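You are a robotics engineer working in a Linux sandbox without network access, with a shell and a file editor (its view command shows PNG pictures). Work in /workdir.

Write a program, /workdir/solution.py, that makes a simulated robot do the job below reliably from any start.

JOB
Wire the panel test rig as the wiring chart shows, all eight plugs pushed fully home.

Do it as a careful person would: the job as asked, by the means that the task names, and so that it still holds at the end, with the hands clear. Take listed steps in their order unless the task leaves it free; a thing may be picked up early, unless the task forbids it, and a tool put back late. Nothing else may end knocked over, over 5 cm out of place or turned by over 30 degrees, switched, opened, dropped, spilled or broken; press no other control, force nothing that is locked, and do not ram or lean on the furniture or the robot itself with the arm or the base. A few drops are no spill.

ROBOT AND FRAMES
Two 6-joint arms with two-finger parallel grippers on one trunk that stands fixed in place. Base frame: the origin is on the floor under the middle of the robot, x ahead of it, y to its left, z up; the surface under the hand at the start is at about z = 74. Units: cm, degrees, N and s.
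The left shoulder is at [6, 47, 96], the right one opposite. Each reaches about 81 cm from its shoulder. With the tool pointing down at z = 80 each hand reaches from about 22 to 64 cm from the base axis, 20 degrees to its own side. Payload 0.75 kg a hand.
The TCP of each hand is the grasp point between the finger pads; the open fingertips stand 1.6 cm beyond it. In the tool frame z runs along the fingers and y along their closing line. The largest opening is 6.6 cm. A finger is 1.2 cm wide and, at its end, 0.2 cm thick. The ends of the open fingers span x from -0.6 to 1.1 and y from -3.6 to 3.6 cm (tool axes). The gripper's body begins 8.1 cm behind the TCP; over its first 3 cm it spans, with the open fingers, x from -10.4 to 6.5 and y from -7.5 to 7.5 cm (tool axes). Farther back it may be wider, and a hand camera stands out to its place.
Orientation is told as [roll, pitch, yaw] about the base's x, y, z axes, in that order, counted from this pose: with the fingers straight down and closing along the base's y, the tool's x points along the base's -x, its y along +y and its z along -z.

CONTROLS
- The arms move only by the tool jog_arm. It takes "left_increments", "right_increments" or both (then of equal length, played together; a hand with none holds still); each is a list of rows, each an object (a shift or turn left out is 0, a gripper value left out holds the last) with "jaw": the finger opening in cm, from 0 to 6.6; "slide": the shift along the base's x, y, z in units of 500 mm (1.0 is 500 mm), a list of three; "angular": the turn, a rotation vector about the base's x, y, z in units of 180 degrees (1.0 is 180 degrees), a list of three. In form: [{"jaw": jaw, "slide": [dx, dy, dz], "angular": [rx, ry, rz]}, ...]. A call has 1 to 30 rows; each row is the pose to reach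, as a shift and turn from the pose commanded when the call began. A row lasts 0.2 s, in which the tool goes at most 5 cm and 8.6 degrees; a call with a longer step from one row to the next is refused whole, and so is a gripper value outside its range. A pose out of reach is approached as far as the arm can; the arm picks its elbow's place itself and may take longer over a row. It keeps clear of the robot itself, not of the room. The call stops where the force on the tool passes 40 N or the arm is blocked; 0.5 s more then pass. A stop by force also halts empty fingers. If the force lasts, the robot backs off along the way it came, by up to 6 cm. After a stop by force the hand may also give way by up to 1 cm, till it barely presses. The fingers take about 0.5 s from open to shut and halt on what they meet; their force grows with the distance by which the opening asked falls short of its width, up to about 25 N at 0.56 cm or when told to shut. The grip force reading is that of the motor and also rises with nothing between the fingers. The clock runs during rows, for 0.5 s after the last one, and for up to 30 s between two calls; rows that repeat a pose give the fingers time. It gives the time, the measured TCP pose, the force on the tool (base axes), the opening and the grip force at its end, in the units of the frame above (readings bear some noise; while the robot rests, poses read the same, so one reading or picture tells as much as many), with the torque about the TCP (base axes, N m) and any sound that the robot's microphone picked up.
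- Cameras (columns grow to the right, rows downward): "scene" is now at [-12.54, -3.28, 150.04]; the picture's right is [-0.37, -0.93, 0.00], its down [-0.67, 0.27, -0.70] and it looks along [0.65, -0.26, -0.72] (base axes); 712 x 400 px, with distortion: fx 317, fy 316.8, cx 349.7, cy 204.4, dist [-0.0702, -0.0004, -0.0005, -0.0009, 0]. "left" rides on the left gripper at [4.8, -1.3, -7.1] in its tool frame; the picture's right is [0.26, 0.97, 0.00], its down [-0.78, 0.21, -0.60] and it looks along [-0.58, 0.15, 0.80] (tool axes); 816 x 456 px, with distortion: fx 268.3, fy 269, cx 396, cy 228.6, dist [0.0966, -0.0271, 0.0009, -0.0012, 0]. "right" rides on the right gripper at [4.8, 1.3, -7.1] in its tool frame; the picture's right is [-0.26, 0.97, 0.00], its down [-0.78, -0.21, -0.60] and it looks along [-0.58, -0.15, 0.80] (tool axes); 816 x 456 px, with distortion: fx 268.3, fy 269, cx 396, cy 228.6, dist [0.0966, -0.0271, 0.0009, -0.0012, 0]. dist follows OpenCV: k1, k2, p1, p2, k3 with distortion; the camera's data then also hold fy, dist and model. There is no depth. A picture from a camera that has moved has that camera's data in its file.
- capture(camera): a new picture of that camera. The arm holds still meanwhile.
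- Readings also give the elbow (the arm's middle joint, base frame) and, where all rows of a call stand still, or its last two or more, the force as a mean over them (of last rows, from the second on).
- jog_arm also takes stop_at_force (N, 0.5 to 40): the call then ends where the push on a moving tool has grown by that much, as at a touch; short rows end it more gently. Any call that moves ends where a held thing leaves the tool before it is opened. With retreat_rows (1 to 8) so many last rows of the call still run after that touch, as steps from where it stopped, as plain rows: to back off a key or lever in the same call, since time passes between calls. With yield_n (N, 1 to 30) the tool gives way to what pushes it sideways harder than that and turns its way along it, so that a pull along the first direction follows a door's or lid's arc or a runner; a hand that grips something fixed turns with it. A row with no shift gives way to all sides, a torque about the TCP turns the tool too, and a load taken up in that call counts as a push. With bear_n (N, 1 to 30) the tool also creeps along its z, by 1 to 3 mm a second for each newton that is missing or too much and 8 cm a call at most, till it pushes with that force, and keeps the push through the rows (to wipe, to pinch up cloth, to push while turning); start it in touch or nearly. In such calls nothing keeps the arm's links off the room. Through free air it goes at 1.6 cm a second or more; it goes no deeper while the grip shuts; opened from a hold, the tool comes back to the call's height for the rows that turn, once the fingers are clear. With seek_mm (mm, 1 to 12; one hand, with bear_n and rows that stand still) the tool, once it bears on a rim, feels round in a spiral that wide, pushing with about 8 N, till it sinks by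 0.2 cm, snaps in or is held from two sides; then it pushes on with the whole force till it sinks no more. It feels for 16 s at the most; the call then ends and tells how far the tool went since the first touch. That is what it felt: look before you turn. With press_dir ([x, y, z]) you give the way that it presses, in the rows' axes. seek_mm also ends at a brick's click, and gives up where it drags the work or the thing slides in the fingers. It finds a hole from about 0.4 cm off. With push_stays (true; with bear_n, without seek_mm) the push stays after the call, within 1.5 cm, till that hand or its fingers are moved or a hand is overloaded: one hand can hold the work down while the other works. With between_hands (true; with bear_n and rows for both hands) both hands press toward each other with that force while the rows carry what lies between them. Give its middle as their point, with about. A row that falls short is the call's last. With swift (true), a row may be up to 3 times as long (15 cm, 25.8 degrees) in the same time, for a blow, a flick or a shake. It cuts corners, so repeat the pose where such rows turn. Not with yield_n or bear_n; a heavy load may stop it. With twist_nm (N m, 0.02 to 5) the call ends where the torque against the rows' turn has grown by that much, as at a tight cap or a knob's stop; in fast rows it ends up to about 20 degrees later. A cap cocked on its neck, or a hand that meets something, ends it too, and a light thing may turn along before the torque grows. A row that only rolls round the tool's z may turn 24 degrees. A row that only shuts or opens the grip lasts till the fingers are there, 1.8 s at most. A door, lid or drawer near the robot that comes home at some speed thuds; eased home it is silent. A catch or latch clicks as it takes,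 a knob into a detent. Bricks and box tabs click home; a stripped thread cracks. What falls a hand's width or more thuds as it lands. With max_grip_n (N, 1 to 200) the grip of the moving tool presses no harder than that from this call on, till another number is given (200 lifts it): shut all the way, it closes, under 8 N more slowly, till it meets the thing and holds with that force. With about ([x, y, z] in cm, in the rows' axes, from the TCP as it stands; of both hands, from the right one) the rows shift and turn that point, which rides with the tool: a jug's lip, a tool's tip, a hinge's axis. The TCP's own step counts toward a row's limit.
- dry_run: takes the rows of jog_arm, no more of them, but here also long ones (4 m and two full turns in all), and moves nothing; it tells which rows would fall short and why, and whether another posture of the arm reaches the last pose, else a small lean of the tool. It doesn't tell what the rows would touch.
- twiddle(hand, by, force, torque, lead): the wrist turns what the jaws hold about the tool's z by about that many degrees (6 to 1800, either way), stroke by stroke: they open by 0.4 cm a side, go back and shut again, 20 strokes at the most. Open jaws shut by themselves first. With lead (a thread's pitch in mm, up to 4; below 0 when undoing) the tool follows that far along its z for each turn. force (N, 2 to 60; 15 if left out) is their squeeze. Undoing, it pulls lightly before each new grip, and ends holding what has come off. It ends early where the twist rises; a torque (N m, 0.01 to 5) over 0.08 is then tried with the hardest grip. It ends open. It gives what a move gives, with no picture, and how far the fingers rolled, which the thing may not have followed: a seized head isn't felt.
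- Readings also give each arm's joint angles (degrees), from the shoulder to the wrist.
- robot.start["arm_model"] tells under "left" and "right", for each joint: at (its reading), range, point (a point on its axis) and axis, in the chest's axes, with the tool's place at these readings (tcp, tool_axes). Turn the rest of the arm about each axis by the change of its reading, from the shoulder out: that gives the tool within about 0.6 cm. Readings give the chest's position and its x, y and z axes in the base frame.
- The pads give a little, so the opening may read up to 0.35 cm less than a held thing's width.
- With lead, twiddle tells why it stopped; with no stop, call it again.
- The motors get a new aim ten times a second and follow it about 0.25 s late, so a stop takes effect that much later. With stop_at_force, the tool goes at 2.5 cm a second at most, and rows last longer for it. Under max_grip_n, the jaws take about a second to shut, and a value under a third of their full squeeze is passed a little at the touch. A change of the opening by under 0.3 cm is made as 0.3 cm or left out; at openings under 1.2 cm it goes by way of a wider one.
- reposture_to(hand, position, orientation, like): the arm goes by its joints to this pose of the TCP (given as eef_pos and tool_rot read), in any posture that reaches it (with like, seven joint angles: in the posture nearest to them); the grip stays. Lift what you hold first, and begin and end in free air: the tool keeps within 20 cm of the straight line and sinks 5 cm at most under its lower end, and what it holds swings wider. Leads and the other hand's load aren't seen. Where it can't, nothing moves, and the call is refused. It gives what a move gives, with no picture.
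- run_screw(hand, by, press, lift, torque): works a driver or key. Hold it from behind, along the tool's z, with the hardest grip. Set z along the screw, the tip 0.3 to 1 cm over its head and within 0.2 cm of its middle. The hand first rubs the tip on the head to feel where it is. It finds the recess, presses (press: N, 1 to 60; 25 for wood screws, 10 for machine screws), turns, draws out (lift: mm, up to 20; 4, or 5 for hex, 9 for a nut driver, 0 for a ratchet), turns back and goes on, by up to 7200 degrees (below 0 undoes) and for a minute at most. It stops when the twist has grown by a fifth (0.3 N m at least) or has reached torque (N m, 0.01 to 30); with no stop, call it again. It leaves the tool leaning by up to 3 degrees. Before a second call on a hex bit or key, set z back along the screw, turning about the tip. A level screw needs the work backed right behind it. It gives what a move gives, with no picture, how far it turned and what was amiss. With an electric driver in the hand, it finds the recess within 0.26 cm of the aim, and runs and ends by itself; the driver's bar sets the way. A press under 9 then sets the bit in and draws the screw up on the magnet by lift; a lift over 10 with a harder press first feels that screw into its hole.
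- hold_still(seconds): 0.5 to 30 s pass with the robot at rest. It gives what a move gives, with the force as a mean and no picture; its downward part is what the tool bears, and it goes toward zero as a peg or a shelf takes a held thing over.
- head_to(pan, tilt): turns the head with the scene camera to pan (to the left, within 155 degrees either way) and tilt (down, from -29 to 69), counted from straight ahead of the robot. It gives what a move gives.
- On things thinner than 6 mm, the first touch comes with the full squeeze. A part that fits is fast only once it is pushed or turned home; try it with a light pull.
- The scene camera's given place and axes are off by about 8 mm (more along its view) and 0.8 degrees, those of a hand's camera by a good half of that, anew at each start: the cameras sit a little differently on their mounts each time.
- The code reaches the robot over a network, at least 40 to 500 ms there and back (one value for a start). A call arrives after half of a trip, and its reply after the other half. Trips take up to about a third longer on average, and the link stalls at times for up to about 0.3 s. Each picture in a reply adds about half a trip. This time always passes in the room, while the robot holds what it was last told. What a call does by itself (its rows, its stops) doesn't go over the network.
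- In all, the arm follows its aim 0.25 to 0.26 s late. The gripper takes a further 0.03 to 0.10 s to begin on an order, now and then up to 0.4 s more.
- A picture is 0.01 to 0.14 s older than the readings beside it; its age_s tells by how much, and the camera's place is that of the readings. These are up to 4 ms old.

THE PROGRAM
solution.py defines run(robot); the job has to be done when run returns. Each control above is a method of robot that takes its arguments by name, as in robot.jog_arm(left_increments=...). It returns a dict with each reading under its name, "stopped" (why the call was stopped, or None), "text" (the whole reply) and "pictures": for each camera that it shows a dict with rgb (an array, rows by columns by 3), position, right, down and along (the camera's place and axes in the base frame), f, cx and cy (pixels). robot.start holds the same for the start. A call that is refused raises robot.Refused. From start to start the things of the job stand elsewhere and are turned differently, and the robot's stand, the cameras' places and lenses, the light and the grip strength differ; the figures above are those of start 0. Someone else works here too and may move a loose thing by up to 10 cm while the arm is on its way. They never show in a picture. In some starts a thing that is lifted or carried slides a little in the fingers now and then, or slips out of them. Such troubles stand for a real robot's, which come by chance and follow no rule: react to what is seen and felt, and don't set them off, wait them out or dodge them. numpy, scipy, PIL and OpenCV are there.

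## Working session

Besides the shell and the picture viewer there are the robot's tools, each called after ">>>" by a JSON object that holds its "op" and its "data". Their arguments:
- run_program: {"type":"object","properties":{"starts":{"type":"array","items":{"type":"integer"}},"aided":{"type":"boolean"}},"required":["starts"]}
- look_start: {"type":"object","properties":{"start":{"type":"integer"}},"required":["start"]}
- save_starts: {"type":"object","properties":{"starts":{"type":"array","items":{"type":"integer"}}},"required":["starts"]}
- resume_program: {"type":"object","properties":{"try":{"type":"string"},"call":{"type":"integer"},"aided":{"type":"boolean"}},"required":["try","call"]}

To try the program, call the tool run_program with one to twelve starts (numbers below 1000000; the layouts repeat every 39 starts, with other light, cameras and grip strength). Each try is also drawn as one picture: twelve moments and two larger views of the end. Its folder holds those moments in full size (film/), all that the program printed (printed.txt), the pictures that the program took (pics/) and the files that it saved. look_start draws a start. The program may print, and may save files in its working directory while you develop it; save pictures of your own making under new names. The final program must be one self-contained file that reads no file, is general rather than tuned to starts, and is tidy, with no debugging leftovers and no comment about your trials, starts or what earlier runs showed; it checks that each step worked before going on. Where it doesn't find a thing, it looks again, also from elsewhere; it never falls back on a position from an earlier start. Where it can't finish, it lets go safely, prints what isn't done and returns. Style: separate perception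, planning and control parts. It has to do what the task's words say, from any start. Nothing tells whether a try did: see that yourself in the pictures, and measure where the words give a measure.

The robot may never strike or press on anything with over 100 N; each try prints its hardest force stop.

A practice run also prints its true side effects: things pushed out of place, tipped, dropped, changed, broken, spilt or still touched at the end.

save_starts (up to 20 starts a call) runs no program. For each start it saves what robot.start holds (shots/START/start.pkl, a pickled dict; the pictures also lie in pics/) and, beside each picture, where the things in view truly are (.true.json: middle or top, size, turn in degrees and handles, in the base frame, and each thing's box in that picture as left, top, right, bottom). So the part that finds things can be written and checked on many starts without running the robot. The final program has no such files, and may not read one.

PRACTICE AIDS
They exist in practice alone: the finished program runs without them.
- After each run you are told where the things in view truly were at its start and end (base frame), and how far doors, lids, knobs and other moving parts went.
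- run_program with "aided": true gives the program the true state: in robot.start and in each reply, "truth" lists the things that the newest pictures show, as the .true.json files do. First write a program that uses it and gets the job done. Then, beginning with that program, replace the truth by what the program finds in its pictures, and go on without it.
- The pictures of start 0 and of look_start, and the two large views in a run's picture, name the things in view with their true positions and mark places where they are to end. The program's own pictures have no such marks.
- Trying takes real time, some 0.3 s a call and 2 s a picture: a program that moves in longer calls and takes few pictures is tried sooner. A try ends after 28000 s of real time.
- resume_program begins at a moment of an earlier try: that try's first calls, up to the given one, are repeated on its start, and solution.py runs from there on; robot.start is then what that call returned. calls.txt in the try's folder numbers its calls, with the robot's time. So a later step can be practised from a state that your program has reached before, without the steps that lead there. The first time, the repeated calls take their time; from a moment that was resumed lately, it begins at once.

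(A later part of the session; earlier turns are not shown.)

```bash
cd /workdir && sed -n 200,620p solution.py
```

```text
    ball = np.c_[np.sqrt(1 - rise ** 2) * np.cos(spin), np.sqrt(1 - rise ** 2) * np.sin(spin), rise]
    core = np.array([BODY_LENGTH, kind.width, kind.height]) / 2 - BODY_ROUNDING - 0.01
    body = np.sign(ball) * core + ball * BODY_ROUNDING - [BODY_LENGTH / 2, 0, 0]
    angles = np.linspace(0, 2 * np.pi, 32, endpoint=False)
    ring = np.c_[0 * angles, np.cos(angles), np.sin(angles)]
    sleeve = np.r_[ring * SLEEVE_RADII[0] - [BODY_LENGTH, 0, 0],
                   ring * SLEEVE_RADII[1] - [BODY_LENGTH + SLEEVE_LENGTH, 0, 0]]
    tip = np.array(list(itertools.product((0, 1), (-0.5, 0.5), (-0.5, 0.5)))) * kind.tip
    return body, sleeve, tip


PARTS = {colour: plug_parts(colour) for colour in KINDS}


def solids_of(plugs):
    return [carried(pose, part) for colour, pose in plugs for part in PARTS[colour]]


def lying(colour, x, y, yaw=0.0):
    """The pose of a plug that lies flat on the board."""
    return posed((x, y, KINDS[colour].height / 2), yaw=yaw)


def seated(y):
    """The pose of a plug that is home in the socket at y."""
    return posed((0, y, SOCKET_HEIGHT))


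# ======================================================================================
# Perception
# ======================================================================================

class View:
    """A picture from a hand camera, with its lens and the opening of the fingers in it."""

    ray_grids = {}

    def __init__(self, picture, gap):
        self.rgb = np.asarray(picture["rgb"], np.float32)
        self.grey = self.rgb.mean(2)
        self.focal = np.array([picture["f"], picture.get("fy", picture["f"])], float)
        self.centre = np.array([picture["cx"], picture["cy"]], float)
        self.lens = np.array(picture.get("dist", [0] * 5), float)
        self.gap = gap
        self.pose = None                                   # the camera in the rig's frame
        self.located = False                               # whether the box fronts bear that pose out
        self.clear = np.ones(self.grey.shape, np.float32)  # 0 where a finger is in the way

    def project(self, camera, points):
        """The pixels of points for a camera posed in their frame; far outside if not in view."""
        local = (np.asarray(points) - camera[:3, 3]) @ camera[:3, :3]
        depth = np.maximum(local[..., 2], 1e-3)
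        x, y = local[..., 0] / depth, local[..., 1] / depth
        k1, k2, p1, p2, k3 = self.lens
        square = np.minimum(x * x + y * y, 4.0)
        radial = 1 + square * (k1 + square * (k2 + square * k3))
        pixels = np.stack([x * radial + 2 * p1 * x * y + p2 * (square + 2 * x * x),
                           y * radial + 2 * p2 * x * y + p1 * (square + 2 * y * y)], -1) * self.focal + self.centre
        pixels[(local[..., 2] < 0.5) | (square > 3.2)] = -1e4
        return pixels

    def rays(self):
        """For each pixel, x and y of its ray at depth 1."""
        key = (*self.focal, *self.centre, *self.lens)
        if key not in View.ray_grids:
            matrix = np.array([[self.focal[0], 0, self.centre[0]], [0, self.focal[1], self.centre[1]], [0, 0, 1]])
            pixels = np.mgrid[:self.grey.shape[0], :self.grey.shape[1]][::-1].reshape(2, -1).T
            rays = cv2.undistortPointsIter(pixels[:, None].astype(float), matrix, self.lens, None, None, (3, 12, 1e-9))
            View.ray_grids[key] = rays.reshape(*self.grey.shape, 2).astype(np.float32)
        return View.ray_grids[key]

    def covered(self, camera, solids):
        """Which pixels the convex hulls of these point clouds cover."""
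        scale, half = 280, 560
        canvas = np.zeros((2 * half, 2 * half), np.float32)
        for points in solids:
            local = carried(inverse(camera), points)
            flat = np.clip(local[:, :2] / np.maximum(local[:, 2:], 0.15), -50, 50) * scale + half
            if local[:, 2].max() > 0.5:
                cv2.fillConvexPoly(canvas, cv2.convexHull(np.round(flat * 8).astype(np.int32)), 1.0, shift=3)
        return sampled(canvas, self.rays() * scale + half) > 0.5

    def mask_fingers(self, mount):
        self.clear = (~self.covered(mount, both_fingers(np.r_[WEDGE, KNUCKLE], self.gap))).astype(np.float32)

    def channel(self, colour):
        """The picture in the mix of colours in which a plug is brighter than the board."""
        return blurred(self.rgb @ np.float32(KINDS[colour].mix), 0.7)

    def tones(self):
        """Brightness and warmth of colour, alike in light and in shadow."""
        return np.log(blurred(self.rgb, 0.9) + 10) @ np.float32([[15, 70], [15, 0], [15, -70]])


def find_edges(image, pixels, normals, reach):
    """How far along each normal the image falls (with several channels: changes) most steeply, and by how much."""
    steps = np.arange(-reach - 1, reach + 1.01, 0.5)
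    profile = sampled(image, pixels[:, None] + steps[None, :, None] * normals[:, None], float("nan"))
    fall, steps = profile[:, :-2] - profile[:, 2:], steps[1:-1]
    if fall.ndim == 3:
        fall = np.linalg.norm(fall, axis=2)
    outside = np.isnan(fall).any(1)
    fall = np.nan_to_num(fall)
    best = (fall * np.exp(-0.5 * (steps / reach) ** 2))[:, 1:-1].argmax(1) + 1
    before, peak, after = (fall[np.arange(len(fall)), best + k] for k in (-1, 0, 1))
    between = np.clip(0.5 * (before - after) / np.minimum(before - 2 * peak + after, -1e-6), -1, 1)
    return steps[best] + 0.5 * between, np.where(outside, 0, np.maximum(peak, 0))


def normals_of(tangents):
    return np.c_[tangents[:, 1], -tangents[:, 0]] / (np.linalg.norm(tangents, axis=1, keepdims=True) + 1e-12)


def normal_slopes(project, normals):
    """How far points move along their normals for each unit of a pose step."""
    still = project(np.zeros(6))
    return np.stack([((project(step) - still) * normals).sum(1) / 1e-4 for step in np.eye(6) * 1e-4], 1)


# ---- The camera on its hand, from the edges of the fingers ---------------------------

def finger_edges(gap, share):
    """Points on the fingers' edges, from the tip up to a share of their length, and their directions."""
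    points, directions, middles = [], [], []
    for corners in both_fingers(WEDGE, gap):
        for first, second, begin, end, count in ((0, 3, 0.02, 0.85 * share, 40), (0, 1, 0.15, 0.85, 10),
                                                 (2, 5, 0.03, 0.7 * share, 40)):
            edge = corners[second] - corners[first]
            points.append(corners[first] + np.linspace(begin, end, count)[:, None] * edge)
            directions.append(np.tile(edge, (count, 1)))
            middles.append(np.tile(corners[[0, 1, 3, 5]].mean(0), (count, 1)))
    return [np.concatenate(part) for part in (points, directions, middles)]


def fit_mount(views, side):
    """The camera in the frame of the fingers: of the fits from many guesses, the one that most edges agree with."""
    drawn = nominal_mount(side)
    images = [-np.log(blurred(view.grey, 0.9) + 25) for view in views]
    fits = [refine_mount(views, images, shifted(drawn, shift), drawn)
            for shift in itertools.product((0, -0.8, 0.8), repeat=3)]
    return max(fits, key=lambda fit: fit[1])[0]


def refine_mount(views, images, mount, drawn):
    """Fits a guess at the camera's seat to the fingers' edges; gives it with the share of them that agree."""
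    prior = np.linalg.inv(spread(0.45, 0.5))
    for reach, share in ((24, 0.45), (16, 0.6), (10, 0.8), (6, 1), (4, 1), (3, 1), (2, 1)):
        found = []
        for view, image in zip(views, images):
            points, directions, middles = finger_edges(view.gap, share)
            pixels = view.project(mount, points)
            normals = normals_of(view.project(mount, points + 0.01 * directions) - pixels)
            inward = view.project(mount, points + 0.05 * (middles - points)) - pixels
            normals *= -np.sign((normals * inward).sum(1))[:, None]
            slopes = normal_slopes(lambda step: view.project(nudged(mount, step), points), normals)
            found.append((slopes, *find_edges(image, pixels, normals, reach)))
        slopes, misses, strengths = (np.concatenate(part) for part in zip(*found))
        step = np.zeros(6)
        for width in np.geomspace(reach, max(reach / 5, 0.5), 6):
            weights = np.clip(strengths / 0.2, 0, 1) ** 2 / (1 + ((misses - slopes @ step) / width) ** 2) ** 2
            weights /= 5 * max(width, 1) ** 2
            step = np.linalg.solve(slopes.T @ (slopes * weights[:, None]) + prior,
                                   slopes.T @ (weights * misses) + prior @ offset(drawn, mount))
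        mount = nudged(mount, step)
    return mount, np.mean((np.abs(misses - slopes @ step) < 1) & (strengths > 0.05))


# ---- The camera in the rig's frame, from the print and the sockets -------------------

class Fronts:
    """A drawing of the box fronts, and ways to match a picture with it."""

    LEFT, TOP, CELL, SIZE = 32.0, 8.0, 0.01, (640, 6240)
    Level = namedtuple("Level", "cell ink points near")

    def __init__(self):
        drawing = np.zeros(self.SIZE, np.uint8)
        for outlines in itertools.chain(self.letters(), self.sockets()):
            cells = [np.round((([self.LEFT, self.TOP] - line) / self.CELL - 0.5) * 8) for line in outlines]
            cv2.fillPoly(drawing, [line.astype(np.int32) for line in cells], 255, shift=3)
        self.levels = {}
        for factor in (4, 8, 16):
            cell = self.CELL * factor
            ink = cv2.resize(drawing, None, fx=1 / factor, fy=1 / factor, interpolation=cv2.INTER_AREA)
            ink = ink.astype(np.float32) / 255
            rows, columns = np.indices(ink.shape) + 0.5
            points = np.stack([0 * rows, self.LEFT - columns * cell, self.TOP - rows * cell], -1)
            near = cv2.dilate((ink > 0.1).astype(np.float32), disc(0.6 / cell))
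            self.levels[factor] = self.Level(cell, ink, points, near)

    @staticmethod
    def letters():
        for text, middle, foot, height in LABELS:
            pens = np.cumsum([0] + [FONT[c][0] + KERNING.get(text[i:i + 2], 0) for i, c in enumerate(text)])
            for letter, pen in zip(text, pens - pens[-1] / 2):
                outlines = [np.array([point.split(",") for point in line.split()], float) for line in FONT[letter][1:]]
                yield [[middle, foot] + (line + [pen, 0]) * [-1, 1] * height / 50 for line in outlines]

    @staticmethod
    def sockets():
        angles = np.linspace(0, 2 * np.pi, 24, endpoint=False)
        circle, square = np.c_[np.cos(angles), np.sin(angles)], np.array([[1, 1], [1, -1], [-1, -1], [-1, 1]])
        for colour, ends in CHART.items():
            for _, y in ends:
                yield [[y, SOCKET_HEIGHT] + (circle if KINDS[colour].round else square) * SOCKET_SIZES[colour] / 2]

    @staticmethod
    def darkness(view, hidden):
        """How much darker each pixel is than its surroundings, and where that can be trusted."""
        paper = cv2.morphologyEx(blurred(view.grey, 1.0), cv2.MORPH_CLOSE, disc(35))
        usable = cv2.erode(view.clear * ~hidden, disc(7), borderValue=0)
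        return np.clip(1 - view.grey / np.maximum(paper, 1), 0, 1), usable

    def search(self, view, dark, guess, doubt):
        """The few camera poses, within the doubt about a guess, under which the picture looks most like the drawing."""
        level, wide = self.levels[16], np.minimum(2.5 * np.sqrt(np.diag(doubt)), [0.11, 0.11, 0.11, 13, 18, 5])
        if wide[3:].max() < 0.7:
            return [guess]
        depths, rolls, yaws = (step * np.arange(-(count := int(wide[axis] / step + 0.3)), count + 1)
                               for axis, step in ((3, 1.0), (0, 0.05), (2, 0.1)))
        pad = ((wide[:3:-1] + 0.5) / level.cell).astype(int)
        rows, columns = np.indices(np.array(level.ink.shape) + 2 * pad) - pad[:, None, None] + 0.5
        points = np.stack([0 * rows, self.LEFT - columns * level.cell, self.TOP - rows * level.cell], -1)
        pattern = (blurred(level.ink, 0.8) - blurred(level.ink, 4)).astype(np.float32)
        found = []
        for depth, roll, yaw in itertools.product(depths, rolls, yaws):
            camera = nudged(guess, np.array([roll, 0, yaw, depth, 0, 0]))
            pixels = view.project(camera, points)
            usable = sampled(dark[1], pixels)
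            seen = sampled(dark[0], pixels) * usable
            seen = (blurred(seen, 0.8) - blurred(seen, 4)) * usable
            energy = cv2.matchTemplate(seen ** 2, level.near, cv2.TM_CCORR)
            scores = cv2.matchTemplate(seen, pattern, cv2.TM_CCORR) / np.sqrt(np.maximum(energy, 0) + 2)
            down, right = (np.array(np.unravel_index(scores.argmax(), scores.shape)) - pad) * level.cell
            found.append((scores.max(), shifted(camera, [0, right, down])))
        return [camera for _, camera in sorted(found, key=lambda entry: -entry[0])[:4]]

    @staticmethod
    def as_seen(view, dark, camera, ink, points, near, cell):
        """The drawing, blurred as much as fits the picture best."""
        pixels = view.project(camera, points)
        chosen = (sampled(dark[1], pixels) > 0.99) & (near > 0)
        if chosen.sum() < 20:
            return ink
        seen, rays = sampled(dark[0], pixels)[chosen], points[chosen] - camera[:3, 3]
        grain = np.median(rays @ camera[:3, 2]) / view.focal[0] / cell
        slant = min(np.median(np.linalg.norm(rays, axis=1) / np.linalg.norm(rays[:, :2], axis=1)), 3)
        options = [cv2.GaussianBlur(ink, (0, 0), sigmaX=max(size * grain, 0.5), sigmaY=max(size * grain * slant, 0.5))
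                   for size in (0.45, 0.7, 1.0, 1.4)]
        return max(options, key=lambda option: option[chosen] @ seen / (np.linalg.norm(option[chosen]) + 1e-6))

    def align(self, view, dark, camera, expected, doubt, rough=False):
        """Refines a camera pose; gives it with its covariance, the likeness and the ink seen (cm2)."""
        prior = np.linalg.inv(doubt)
        for factor, blur in ((16, 0.5), (16, 0.3)) * rough + ((16, 0.2), (8, 0.1), (4, 0.04)):
            whole = self.levels[factor]
            shown = np.flatnonzero((sampled(dark[1], view.project(camera, whole.points[::3, ::3])) > 0).any(0))
            if not len(shown):
                return camera, doubt, 0.0, 0.0
            part = np.s_[:, max(3 * shown[0] - 12, 0):3 * shown[-1] + 15]
            cell, points, near = whole.cell, whole.points[part], whole.near[part]
            ink = self.as_seen(view, dark, camera, whole.ink[part], points, near, cell)
            slope_z, slope_y = np.gradient(-ink / cell)
            for _ in range(4):
                pixels = view.project(camera, points)
                usable = (sampled(dark[1], pixels) > 0.99) * near
                chosen, seen = usable > 0, sampled(dark[0], pixels)
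                if (ink * usable).sum() * cell ** 2 < 0.1:
                    return camera, doubt, 0.0, 0.0
                real, drawn, along_y, along_z = (blurred(image * usable, blur / cell)[chosen]
                                                 for image in (seen, ink, slope_y, slope_z))
                misses = real / max(real @ drawn / (drawn @ drawn), 0.3) - drawn
                rays = points[chosen] - camera[:3, 3]
                pulls = np.c_[-(along_y * rays[:, 1] + along_z * rays[:, 2]) / rays[:, 0], along_y, along_z]
                slopes = np.c_[np.cross(rays, pulls), pulls]
                local = np.zeros(usable.shape, np.float32)
                local[chosen] = misses ** 2
                local = (blurred(local, 0.25 / cell) / np.maximum(blurred(usable, 0.25 / cell), 1e-3))[chosen]
                noise = max(np.median(local), 1e-4)
                density = view.focal.prod() * np.abs(rays[:, 0]) / np.maximum(rays @ camera[:3, 2], 1) ** 3
                weights = np.minimum(density, blur ** -2) * cell ** 2 / (30 * noise) / (1 + (local / (4 * noise)) ** 2)
                covariance = np.linalg.inv(slopes.T @ (slopes * weights[:, None]) + prior)
                camera = nudged(camera, covariance @ (slopes.T @ (weights * misses) + prior @ offset(expected, camera)))
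        return camera, covariance, np.corrcoef(real, drawn)[0, 1], (ink * usable).sum() * cell ** 2

    def match(self, view, expected, doubt, solids):
        """Gives what align gives for the best camera pose, and whether that pose can be relied on."""
        dark = self.darkness(view, view.covered(expected, solids))
        guesses = self.search(view, dark, expected, doubt)
        searched = len(guesses) > 1
        fit = max((self.align(view, dark, guess, expected, doubt, searched) for guess in guesses),
                  key=lambda fit: fit[2])
        if searched:
            fit = self.align(view, self.darkness(view, view.covered(fit[0], solids)), fit[0], expected, doubt)
        likeness, ink = fit[2:]
        if searched:
            return *fit, (likeness > 0.87 and ink > 3) or (likeness > 0.96 and ink > 1.5)
        return *fit, likeness > 0.8 and ink > 0.3


# ---- Plugs ---------------------------------------------------------------------------

LYING_DOUBT = spread([1, 1, 10], [0.5, 0.5, 0.01])
HELD_DOUBT = spread([0.5, 8, 0.3], [0.4, 0.01, 0.3])
SEATED_DOUBT = spread([5, 1, 1], [0.2, 0.02, 0.02])
DROOPING_DOUBT = spread(4, [0.4, 0.1, 0.12])


def between_fingers(pose):
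    """A plug's pose in the tool frame once the fingers have centred it and squared it up."""
    lean = np.arctan2(-pose[2, 0], pose[0, 0])
    side = np.sign(pose[1, 1])
    return frame(turn([0, lean, 0]) @ np.diag([1, side, side]), pose[:3, 3] * [1, 0, 1])


def plug_outline(view, camera, parts):
    """Points on the silhouette of a plug's parts for a camera in its frame, with their pixels and normals."""
    hulls = []
    for cloud in parts:
        local = carried(inverse(camera), cloud)
        flat = (local[:, :2] / np.maximum(local[:, 2:], 0.5) * view.focal).astype(np.float32)
        order = cv2.convexHull(flat, returnPoints=False).ravel()
        hulls.append((cloud[order], flat[order]))
    points, directions = [], []
    for corners, flat in hulls:
        both = np.c_[corners, flat][np.r_[:len(flat), 0]]
        way = np.r_[0, np.cumsum(np.linalg.norm(np.diff(both[:, 3:], axis=0), axis=1))]
        marks = np.linspace(0, way[-1], int(np.clip(way[-1] / 1.5, 12, 200)), endpoint=False)
        behind, here, ahead = (np.stack([np.interp((marks + lead) % way[-1], way, column) for column in both.T], 1)
                               for lead in (-0.7, 0, 0.7))
        keep = here[:, 0] > 0.08 - BODY_LENGTH - SLEEVE_LENGTH
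        for other in (other for _, other in hulls if other is not flat):
            keep &= [cv2.pointPolygonTest(other, (float(u), float(v)), True) < -1.5 for u, v in here[:, 3:]]
        points.append(here[keep, :3])
        directions.append((ahead - behind)[keep, :3])
    points, directions = np.concatenate(points), np.concatenate(directions)
    pixels = view.project(camera, points)
    return points, pixels, normals_of(view.project(camera, points + 0.1 * directions) - pixels)


def fit_plug(view, image, camera, parts, guess, doubt, reaches=(8, 5, 3, 2, 2)):
    """Fits a plug's pose to the silhouette of its parts in an image made from the view.

    Camera and guess share a frame; doubt is the covariance of the guess in the plug's own axes,
    about the middle of its body.  Gives the pose and the share of the outline that agrees.
    """
    prior, clear = np.linalg.inv(doubt), cv2.erode(view.clear, disc(3), borderValue=0)

    def plug(step):
        return guess @ MIDDLE @ nudged(np.eye(4), step) @ inverse(MIDDLE)

    state = np.zeros(6)
    for reach in reaches:
        points, pixels, normals = plug_outline(view, inverse(plug(state)) @ camera, parts)
        shown = sampled(clear, pixels[None])[0] > 0.99 if len(points) else np.zeros(0, bool)
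        if shown.sum() < 12:
            return guess, 0.0
        points, pixels, normals = points[shown], pixels[shown], normals[shown]
        misses, strengths = find_edges(image, pixels, normals, reach)
        slopes = normal_slopes(lambda step: view.project(camera, carried(plug(state + step), points)), normals)
        trust = np.clip(strengths / max(0.5 * np.median(strengths), 2.0), 0, 1) ** 2
        step = np.zeros(6)
        for width in np.geomspace(reach, max(reach / 3, 0.7), 4):
            weights = trust / (1 + ((misses - slopes @ step) / width) ** 2) ** 2 / (3 * width ** 2)
            step = np.linalg.solve(slopes.T @ (slopes * weights[:, None]) + prior,
                                   slopes.T @ (weights * misses) - prior @ state)
        state += step
    return plug(state), np.mean((np.abs(misses - slopes @ step) < 1.2) & (strengths > 1.5))


def visible_parts(colour):
    """The parts of a loose plug that stand out from their surroundings."""
    return PARTS[colour][:3 if KINDS[colour].pale else 2]


def fit_lying(view, colour, guess):
    """How a plug lies on the board, from a guess that may be some way off along its length."""
    fit = partial(fit_plug, view, view.channel(colour), view.pose, visible_parts(colour))
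    fits = [fit(guess @ posed((x, 0, 0)), LYING_DOUBT, (5, 3, 2, 2)) for x in (0, -0.5, 0.5)]
    return max(fits, key=lambda found: found[1])


def fit_held(view, mount, colour, expected):
    """How a plug sits between the fingers, where it may have slid or swung."""
    pale = KINDS[colour].pale
    fit = partial(fit_plug, view, view.tones() if pale else view.channel(colour), mount, visible_parts(colour))
    fits = [fit(expected @ MIDDLE @ posed((x, 0, z), pitch=pitch) @ inverse(MIDDLE), HELD_DOUBT)
            for x, z, pitch in itertools.product((0, -0.5, 0.5), (0, -0.4, 0.4), (0, -12, 12))]
    best, _ = max(fits, key=lambda found: found[1] - 0.12 * apart(found[0], expected))
    slid, still = fit(best, HELD_DOUBT, (3, 3, 2, 2, 2)), fit(expected, HELD_DOUBT / 25, (4, 3, 2, 2))
    return still if pale and still[1] > slid[1] - 0.08 else slid  # a pale outline is too faint to trust on its own


def fit_plugged(view, colour, seat):
    """How a plug sits in its socket: home and straight, or standing out and drooping."""
    image = view.tones() if KINDS[colour].pale else view.channel(colour)
    fit = partial(fit_plug, view, image, view.pose, PARTS[colour][:2])
    home = fit(seat, SEATED_DOUBT)
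    out = max((fit(shifted(seat, [-gap, 0, 0]), DROOPING_DOUBT) for gap in (0.4, 0.8)), key=lambda found: found[1])
    return home if home[1] > out[1] - 0.1 else out


# ---- The leads on the board ----------------------------------------------------------

Sighting = namedtuple("Sighting", "colour pose quality")


class BoardMap:
    """A picture redrawn from straight above, as the share of each cell that each lead's colour fills."""

    CELL, CORNER, SIZE = 0.1, np.array([-32.0, -46.0, 0.5]), (320, 920)
    POINTS = CORNER + CELL * np.stack([*np.indices(SIZE), np.zeros(SIZE)], -1)

    def __init__(self, view, plugs=()):
        self.view = view
        usable = cv2.erode(view.clear * ~view.covered(view.pose, solids_of(plugs)), disc(7), borderValue=0)
        pixels = view.project(view.pose, self.POINTS)
        self.framed, top = sampled(usable, pixels) > 0.99, sampled(blurred(view.rgb, 0.6), pixels)
        usual = np.median(top[self.framed], 0) if self.framed.any() else np.ones(3)
        self.shown = self.framed & (top.max(2) > 0.3 * usual.max())
        top[~self.shown] = usual
```

```bash
cd /workdir && sed -n 620,1060p solution.py
```

```text
        top[~self.shown] = usual
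        ground = cv2.medianBlur(top.astype(np.uint8), 71).astype(np.float32)
        red, green, blue = np.log((top + 10) / (ground + 10)).transpose(2, 0, 1)
        shares = {"red": red - green - 0.3 * np.maximum(green - blue, 0),
                  "yellow": green - blue - 0.2 * np.maximum(red - green, 0),
                  "blue": (blue - red) / 0.7,
                  "white": np.expm1(np.minimum(red, 1.5 * blue + 0.1))}
        self.shares = {colour: np.maximum(share, 0) * self.shown for colour, share in shares.items()}

    def stencil(self, colour, spot, yaw, half):
        """The cells that a plug with its middle at a spot fills, with the first piece of its cable."""
        pose = lying(colour, *spot[:2], yaw) @ inverse(MIDDLE)
        body, sleeve, tip = PARTS[colour]
        cable = np.array(list(itertools.product((-2.2, 0), (-0.1, 0.1), (-0.1, 0)))) + [sleeve[:, 0].min(), 0, 0]
        eye, canvas = self.view.pose[:3, 3], np.zeros((2 * half + 1,) * 2, np.float32)
        for cloud, value in ((tip, 0.5 * KINDS[colour].pale), (body[::5], 1), (sleeve[::4], 1), (cable, 2)):
            rays = carried(pose, cloud) - eye
            cells = (eye + rays * (spot[2] - eye[2]) / rays[:, 2:] - spot)[:, 1::-1] / self.CELL + half
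            cv2.fillConvexPoly(canvas, cv2.convexHull(np.round(cells * 8).astype(np.int32)), value, shift=3)
        return canvas

    def plug_near(self, colour, spot):
        """The plug that best explains the colour about a spot, if one does and it is in full view."""
        half, slack = 52, 12
        row, column = np.clip(np.round((spot - self.CORNER)[:2] / self.CELL), 0, np.array(self.SIZE) - 1).astype(int)
        spot, size = self.POINTS[row, column], 2 * (half + slack) + 1
        share, shown, framed = (np.pad(layer, half + slack)[row:row + size, column:column + size].astype(np.float32)
                                for layer in (self.shares[colour], self.shown, self.framed))
        level = max(blurred(share, 2.5)[half:-half, half:-half].max(), 0.3)
        evidence = (np.minimum(share / level, 1) - 0.35) * shown
        matches = []
        for yaw in range(0, 360, 12):
            stencil = self.stencil(colour, spot, yaw, half)
            scores = cv2.matchTemplate(evidence.astype(np.float32), stencil, cv2.TM_CCORR)
            down, right = np.unravel_index(scores.argmax(), scores.shape)
            in_view = framed[down:, right:][:len(stencil), :len(stencil)][stencil > 0].mean()
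            matches.append((scores.max(), *(spot[:2] + (np.array([down, right]) - slack) * self.CELL), yaw, in_view))
        score, x, y, yaw, in_view = max(matches)
        if score <= 0 or in_view <= 0.85:
            return None
        pose, quality = fit_lying(self.view, colour, lying(colour, x, y, yaw) @ inverse(MIDDLE))
        return Sighting(colour, pose, quality) if quality > 0.5 else None

    def plugs(self, colour):
        """The plugs of one colour that lie in view."""
        kernel = disc(12).astype(np.float32)
        fullness = cv2.filter2D(self.shares[colour], -1, kernel / kernel.sum())
        found = []
        for _ in range(5):
            if fullness.max() < 0.5:
                break
            spot = self.POINTS[np.unravel_index(fullness.argmax(), fullness.shape)]
            fullness[np.linalg.norm(self.POINTS - spot, axis=2) < 1.2] = 0
            plug = self.plug_near(colour, spot)
            if plug:
                found.append(plug)
                local = np.abs(carried(inverse(plug.pose @ MIDDLE), self.POINTS))
                fullness[(local[..., 0] < 2.8) & (local[..., 1] < KINDS[colour].width / 2 + 0.7)] = 0
        return found


class Survey:
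    """What several pictures of the board show together: the loose plugs, and the cells that each lead covers."""

    def __init__(self):
        self.sightings = []
        self.covers = {colour: np.zeros(BoardMap.SIZE, bool) for colour in KINDS}
        self.shown = np.zeros(BoardMap.SIZE, bool)

    def add(self, board):
        self.shown |= board.shown
        for colour in KINDS:
            self.covers[colour] |= board.shares[colour] > 0.35
            self.sightings += board.plugs(colour)

    def loose(self, colour, count=2):
        """The poses of the so many most certain plugs of a colour, from left to right."""
        poses = []
        for plug in sorted(self.sightings, key=lambda plug: -plug.quality):
            if plug.colour == colour and all(apart(plug.pose @ MIDDLE, pose @ MIDDLE) > 1.2 for pose in poses):
                poses.append(plug.pose)
        return sorted(poses[:count], key=lambda pose: -pose[1, 3])


# ---- The arms, and how they differ from their readings -------------------------------

class Arm:
    """The kinematics of one arm, in the base frame."""

    def __init__(self, start, side):
        model = start["arm_model"][side]
        chest = frame(np.array(start["chest axes"], float).T, start["chest position"])
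        self.used = [i for i, axis in enumerate(model["axis"]) if np.any(axis)]
        axes = np.array(model["axis"])[self.used] @ chest[:3, :3].T
        self.axes = axes / np.linalg.norm(axes, axis=1, keepdims=True)
        self.points = carried(chest, np.array(model["point"])[self.used])
        self.zero = np.radians(model["at"])[self.used]
        self.limits = np.radians(model["range"])[self.used]
        self.tool = chest @ frame(Rotation.from_matrix(np.array(model["tool_axes"]).T).as_matrix(), model["tcp"])

    def chain(self, joints):
        """The tool's pose and the joints' axes and points at these joint angles."""
        pose, axes, points = np.eye(4), [], []
        for axis, point, angle in zip(self.axes, self.points, joints - self.zero):
            axes.append(pose[:3, :3] @ axis)
            points.append(carried(pose, point))
            pose = pose @ hinge(axis, point, angle)
        return pose @ self.tool, np.array(axes), np.array(points)

    def solve(self, tool, joints=None):
        """Joint angles for a tool pose, and the degrees left to the nearest limit (negative: out of reach)."""
        joints = self.zero.copy() if joints is None else joints.copy()
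        scale = np.r_[[20.0] * 3, [1.0] * 3]
        for _ in range(40):
            pose, axes, points = self.chain(joints)
            miss = offset(tool, pose) * scale
            if np.abs(miss).max() < 0.01:
                return joints, np.degrees(min((joints - self.limits[:, 0]).min(), (self.limits[:, 1] - joints).min()))
            slopes = np.c_[axes, np.cross(axes, pose[:3, 3] - points)].T * scale[:, None]
            step = np.linalg.solve(slopes.T @ slopes + 0.5 * np.eye(len(joints)), slopes.T @ miss)
            joints += step / max(1.0, np.abs(step).max() / 0.3)
        return joints, -90.0


class Calibration:
    """A Kalman filter for where the rig stands and for each arm's joint offsets, sag and camera seat."""

    RIG = slice(0, 6)
    ARM = {"left": slice(6, 24), "right": slice(24, 42)}
    ARM_DOUBT = np.r_[np.radians([1.5, 1.5, 1.5, 3, 3, 3]), np.radians([0.1, 1, 1.5, 1.5, 1.5, 0.1]),
                      np.radians([0.3] * 3), [0.15] * 3]
    DRIFT = np.r_[np.radians([0.03, 0.03, 0.03, 0.1, 0.1, 0.1]), np.zeros(12)]
    VIEW_DOUBT = spread(0.08, 0.03)

    def __init__(self, arms, rig):
        self.arms, self.mounts = arms, {side: nominal_mount(side) for side in SIDES}
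        self.start_over(rig)

    def start_over(self, rig):
        """Forgets all but that the rig stands somewhere about this pose."""
        self.origin, self.state = rig, np.zeros(42)
        self.covariance = np.diag(np.r_[0.003, 0.003, 0, 0, 0, 0.5, self.ARM_DOUBT, self.ARM_DOUBT] ** 2)
        self.doubt_rig(10)

    def doubt_rig(self, distance):
        """Allows for the rig having slid by about so many cm."""
        self.covariance[self.RIG, self.RIG] += spread([0, 0, min(1.5 * distance, 5)], [distance, distance, 0])

    @property
    def rig(self):
        return nudged(self.origin, self.state[self.RIG])

    def camera(self, side, tool, joints, state=None):
        """The camera in the rig's frame when the arm reads this tool pose and these joint angles."""
        state = self.state if state is None else state
        offsets, sag, seat = state[self.ARM[side]].reshape(3, 6)
        _, axes, points = self.arms[side].chain(joints)
        levers = np.cross(axes, carried(tool, [0, 0, -9]) - points)[:, 2] / 50
        pose = inverse(nudged(self.origin, state[self.RIG]))
        for axis, point, angle in zip(axes, points, offsets + sag * levers):
            pose = pose @ hinge(axis, point, angle)
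        return pose @ tool @ nudged(self.mounts[side], seat)

    def fingers(self, side, tool, joints):
        """The true tool frame in the rig's frame for these readings."""
        return self.camera(side, tool, joints) @ inverse(self.mounts[side])

    def reading_for(self, side, fingers, joints=None):
        """The tool pose to read when the fingers are truly there, and the degrees left to a joint limit."""
        tool = self.rig @ fingers
        for _ in range(3):
            joints, margin = self.arms[side].solve(tool, joints)
            tool = tool @ inverse(self.fingers(side, tool, joints)) @ fingers
            if margin == -90:
                joints = None
        return tool, margin

    def expect(self, side, tool, joints, state=None):
        """The camera's expected pose, its slopes by the state, and its covariance."""
        state = self.state if state is None else state
        camera = self.camera(side, tool, joints, state)
        slopes = np.zeros((6, len(state)))
        for i in np.r_[self.RIG, self.ARM[side]]:
            slopes[:, i] = offset(self.camera(side, tool, joints, state + 1e-5 * np.eye(len(state))[i]), camera) / 1e-5
        return camera, slopes, slopes @ self.covariance @ slopes.T + self.VIEW_DOUBT

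    def age(self, side, distance):
        """Allows for the play that an arm picks up as it moves."""
        part = self.ARM[side]
        self.covariance[part, part] += np.diag(self.DRIFT ** 2) * min(distance / 5, 2.0)

    def learn(self, side, tool, joints, camera, covariance):
        """Takes in a camera pose that was fitted to a picture with the expectation as its prior."""
        state = self.state
        for _ in range(3):
            expected, slopes, doubt = self.expect(side, tool, joints, state)
            if state is self.state:
                first_doubt = doubt
            gain = self.covariance @ slopes.T @ np.linalg.inv(doubt)
            state = self.state + gain @ (offset(camera, expected) + slopes @ (state - self.state))
        information = np.linalg.inv(covariance) - np.linalg.inv(first_doubt)
        covariance = np.linalg.inv(information + np.linalg.inv(doubt))
        self.state, self.covariance = state, self.covariance - gain @ (doubt - covariance) @ gain.T


# ======================================================================================
# Planning
# ======================================================================================

# One plug taken by one hand to a goal: into the socket at that end of its lead, or (end None) onto the board.
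Move = namedtuple("Move", "colour side lean plug goal end")

# One hand with one lean of its tool: what it costs to take and to leave the left and the right plug.
Way = namedtuple("Way", "side lean fixed take leave goals")


def swung(yaw):
    """Turns a plug about the middle of its body."""
    return MIDDLE @ posed(yaw=yaw) @ inverse(MIDDLE)


def grip_pose(lean):
    """The tool in a plug's frame: from above, leaning back by so many degrees, the fingertips below the axis."""
    tool = posed(pitch=-lean) @ FINGERS_DOWN
    return shifted(tool, np.array([-1.7, 0, -0.3]) - carried(tool, FINGERTIP))


def hover_pose(lean):
    """The tool in a plug's frame for a close look at it."""
    return shifted(grip_pose(lean), [-3, 0, 8.5])


def work_order(survey):
    """The stages of the job: a colour and the ends to plug in.

    Plugs that lie before their sockets go first.  After them comes, each time, the lead
    that is laid over the least of what still has to travel.
    """
    ways = {(colour, end): (plug[1, 3], abs(plug[1, 3] - CHART[colour][end][1]))
            for colour in CHART for end, plug in enumerate(survey.loose(colour))}
    stages = [(colour, (end,)) for (colour, end), (_, way) in ways.items() if way < 8]
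    ways = {key: entry for key, entry in ways.items() if entry[1] >= 8}
    left = list(CHART)

    def buried(colour):
        (_, high), (_, low) = CHART[colour]
        return sum(way for (other, _), (y, way) in ways.items() if other != colour and other in left and low < y < high)

    while left:
        left.remove(colour := min(left, key=buried))
        stages.append((colour, (0, 1)))
    return stages


class Planner:
    """Finds the cheapest chain of moves that takes a lead to its sockets, and gives the first of them.

    A lead that has far to go is walked there, one plug at a time, by whichever hand can reach it.
    """

    LEANS = {20: 0.0, 30: 0.2, 0: 0.3}      # of the tool, with their costs
    ROLLS = {0: 0.0, 15: 0.1, 30: 0.3}      # of a round plug in its socket
    EASY_REACH, FULL_REACH = 54.0, 58.6     # from the shoulder to the wrist
    EASY_SPAN, FULL_SPAN = 21.0, 27.0       # between the two plugs of a lead
    SITES = np.array(list(itertools.product(np.arange(-6.4, -17, -2.5), np.arange(-36, 36.1))))  # for a plug's middle
    YAWS = np.arange(-75, 76, 15)

    def __init__(self, calibration):
        self.calibration = calibration
        self.failures = Counter()
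        self.visits = {(colour, end): np.zeros(len(self.SITES)) for colour in CHART for end in (0, 1)}

    def avoid(self, move):
        """Makes a way of holding a plug that has failed less attractive."""
        self.failures[move.colour, move.side, move.lean] += 1

    def effort(self, side, tools):
        """The cost of each true tool pose for one arm; infinite if out of reach or in the way of something."""
        def placed(poses, points):
            return np.einsum("nij,pj->npi", poses[:, :3, :3], points) + poses[:, None, :3, 3]

        hand, at_base = placed(tools, HAND), self.calibration.rig @ tools
        blocked = ((hand[..., 0] > -0.6) & (hand[..., 2] < BOX_HEIGHT + 0.6)).any(1)
        blocked |= (placed(at_base, HAND_BACK)[..., 0] < PLATE_FRONT + 2.5).any(1)
        wrists = at_base[:, :3, 3] - WRIST * at_base[:, :3, 2]
        reach = np.linalg.norm(wrists - self.calibration.arms[side].points[1], axis=1)
        strain = np.maximum(reach - self.EASY_REACH, 0) / (self.FULL_REACH - self.EASY_REACH)
        return np.where((strain < 1) & ~blocked, 0.6 * strain ** 2, np.inf)

    def clutter(self, survey, width, colour=None):
        """The cost of each site on the board for a thing so wide, from the leads of other colours that lie there."""
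        others = np.any([cover for other, cover in survey.covers.items() if other != colour], 0)
        layer = (others + 0.03 * ~survey.shown).astype(np.float32)
        area = cv2.boxFilter(layer, -1, (int(10 * width) + 34, 56), normalize=False) * BoardMap.CELL ** 2
        costs = 0.5 * area[tuple(np.round((self.SITES - BoardMap.CORNER[:2]) / BoardMap.CELL).astype(int).T)]
        for plug in survey.sightings:
            if plug.colour != colour:
                room = [5.5, (width + KINDS[plug.colour].width) / 2 + 1.6]
                costs[(np.abs(self.SITES - (plug.pose @ MIDDLE)[:2, 3]) < room).all(1)] = np.inf
        return costs + 0.03 * np.abs(self.SITES[:, 0] + 8)

    def pairing(self, colour, places):
        """For each pair of places of the left and the right plug: its cost, and how the cable turns the two.

        They never change sides, since that would twist the cable and tip them over.
        """
        middles = (places @ MIDDLE)[:, :3, 3]
        chords = middles[:, None] - middles[None]
        span, room = np.linalg.norm(chords, axis=2), chords[..., 1] - KINDS[colour].width
        strain = np.maximum(span - self.EASY_SPAN, 0) / (self.FULL_SPAN - self.EASY_SPAN)
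        costs = np.where((strain < 1) & (room > 2.2), 0.8 * strain ** 2 + 0.1 * np.maximum(4 - room, 0), np.inf)
        slant, opening = 0.5 * np.degrees(np.arctan2(-chords[..., 0], chords[..., 1])), 1.8 * (span - 9)
        return costs, np.clip([slant + opening, slant - opening], -60, 60)

    def way(self, colour, side, lean, places, yaws, clutter):
        """What it costs to take each plug from each pair of places, and to leave it at each place, with one hold."""
        grip, indices = grip_pose(lean), np.indices(yaws.shape[1:])
        efforts = np.array([self.effort(side, places @ swung(yaw) @ grip) for yaw in self.YAWS])
        likely = 0.5 * efforts[1:-1] + 0.25 * (np.minimum(efforts[:-2], 3) + np.minimum(efforts[2:], 3))
        likely[:, :2] = np.inf
        fixed = 1 + self.LEANS[lean] + 0.15 * self.failures[colour, side, lean] ** 2
        take = fixed + likely[np.round((yaws - self.YAWS[1]) / 15).astype(int), indices]
        goals, leave = places.copy(), np.full((2, len(places)), np.inf)
        for end in (0, 1):
            leave[end, 4:] = efforts[len(self.YAWS) // 2, 4:] + clutter + 0.15 * self.visits[colour, end] ** 2
            for roll, extra in self.ROLLS.items():
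                goal = places[end] @ posed(roll=-roll * SIDES[side])
                effort = self.effort(side, (goal @ grip)[None])[0] + extra
                if effort < leave[end, end] and (KINDS[colour].round or not roll):
                    goals[end], leave[end, end] = goal, effort
        return Way(side, lean, fixed, take, leave, goals)

    def feasible(self, move):
        """Whether the arm's joints allow the poses of a move."""
        grip = grip_pose(move.lean)
        return self.effort(move.side, (move.goal @ grip)[None])[0] < np.inf and all(
            self.calibration.reading_for(move.side, plug @ tool)[1] > 3
            for plug in (move.plug, move.goal) for tool in (grip, hover_pose(move.lean)))

    def foothold(self, side, socket, survey):
        """The pose in which a hand can press the board down, clear of the leads and of the hand at a socket."""
        away = SIDES[side] * (self.SITES[:, 1] - socket[1, 3])
        tools = np.array([posed((x, y, 0), pitch=-10) @ FINGERS_DOWN @ frame(place=-FINGERTIP) for x, y in self.SITES])
        costs = self.effort(side, tools) + 3 * self.clutter(survey, 1.0) + 0.02 * away
        costs[(away < 21) | (self.SITES[:, 0] > -8)] = np.inf
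        return tools[costs.argmin()] if costs.min() < np.inf else None

    def next_move(self, colour, plugs, ends, survey):
        """Plugs are the poses of the left and right plug, None if it is home; ends are those to plug in."""
        sockets = [seated(y) for _, y in CHART[colour]]
        places = np.array(sockets + [lying(colour, *((sockets[0] if plug is None else plug) @ MIDDLE)[:2, 3])
                                     for plug in plugs] + [lying(colour, x, y) for x, y in self.SITES])
        places[2:] = places[2:] @ inverse(MIDDLE)
        (pairing, yaws), clutter = self.pairing(colour, places), self.clutter(survey, KINDS[colour].width, colour)
        ways = [self.way(colour, side, lean, places, yaws, clutter) for side in SIDES for lean in self.LEANS]

        done = np.ones(pairing.shape, bool)
        for end in ends:
            done &= np.expand_dims(np.arange(len(places)) == end, 1 - end)
        remaining = np.where(done, 0.0, np.inf)
        for _ in range(9):
            after = remaining + pairing
            for way in ways:
                remaining = np.minimum(remaining, way.take[0] + (way.leave[0][:, None] + after).min(0)[None])
                remaining = np.minimum(remaining, way.take[1] + (way.leave[1][None] + after).min(1)[:, None])

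        now = [end if plug is None else 2 + end for end, plug in enumerate(plugs)]
        after, options = remaining + pairing, []
        for way, end in itertools.product(ways, (end for end in (0, 1) if plugs[end] is not None)):
            pairs = np.s_[now[0], :] if end else np.s_[:, now[1]]
            costs = way.fixed + self.effort(way.side, (plugs[end] @ grip_pose(way.lean))[None]) + way.leave[end]
            costs += after[pairs]
            costs[4:][np.linalg.norm(self.SITES - (plugs[end] @ MIDDLE)[:2, 3], axis=1) < 2.5] = np.inf
            options += [(costs[goal], way, end, goal, yaws[end][pairs][goal])
                        for goal in costs.argsort()[:3] if costs[goal] < np.inf]
        for _, way, end, goal, yaw in sorted(options, key=lambda option: option[0]):
            for share in (0,) if goal == end else (0.8, 0.4, 0):
                move = Move(colour, way.side, way.lean, plugs[end], way.goals[goal] @ swung(share * yaw),
                            end if goal == end else None)
                if self.feasible(move):
                    if move.end is None:
                        self.visits[colour, end] += np.linalg.norm(self.SITES - self.SITES[goal - 4], axis=1) < 2.6
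                    return move


# ======================================================================================
# Control
# ======================================================================================

class Setback(Exception):
    """A step has not gone as planned; the job goes on from a new look at the board."""


class RigMoved(Setback):
    """The box fronts are not where they were."""


class Hand:
    """Moves one hand in the rig's frame and takes its pictures."""

    PLAY = np.radians([0.9, 2.4, 1.5, 0.8, 0.8, 0.8])  # enough of a turn to free each joint from its friction
    STIFFNESS = np.array([80, 90, 150, 60, 130, 20])   # of the joints, in N m per radian
    PUSH_STEP, HARDEST_PUSH = 2.5, 31.0                # N

    def __init__(self, robot, side, readings, calibration, fronts):
        self.robot, self.side, self.readings = robot, side, readings
        self.calibration, self.fronts = calibration, fronts
        self.arm = calibration.arms[side]
        self.last_look = self.tool
        self.held = None      # the pose of the plug between the fingers, in their frame
        self.snapped = False  # whether that plug has been heard to snap into its socket

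    def read(self, name):
        return np.array(self.readings[f"{self.side}_{name}"], float)

    @property
    def tool(self):
        return posed(self.read("eef_pos"), *self.read("tool_rot")) @ FINGERS_DOWN

    @property
    def joints(self):
        return np.radians(self.read("joint angles"))[self.arm.used]

    @property
    def gap(self):
        return float(self.read("finger_gap"))

    @property
    def mount(self):
        return self.calibration.mounts[self.side]

    @property
    def fingers(self):
        return self.calibration.fingers(self.side, self.tool, self.joints)

    def jog(self, steps, jaw=None, **options):
        """Plays pose steps (base axes, each counted from the start of the call)."""
        rows = [{"angular": (step[:3] / np.pi).tolist(), "slide": (step[3:] / 50).tolist()} for step in steps]
        if jaw is not None:
            rows[0]["jaw"] = jaw
        try:
```

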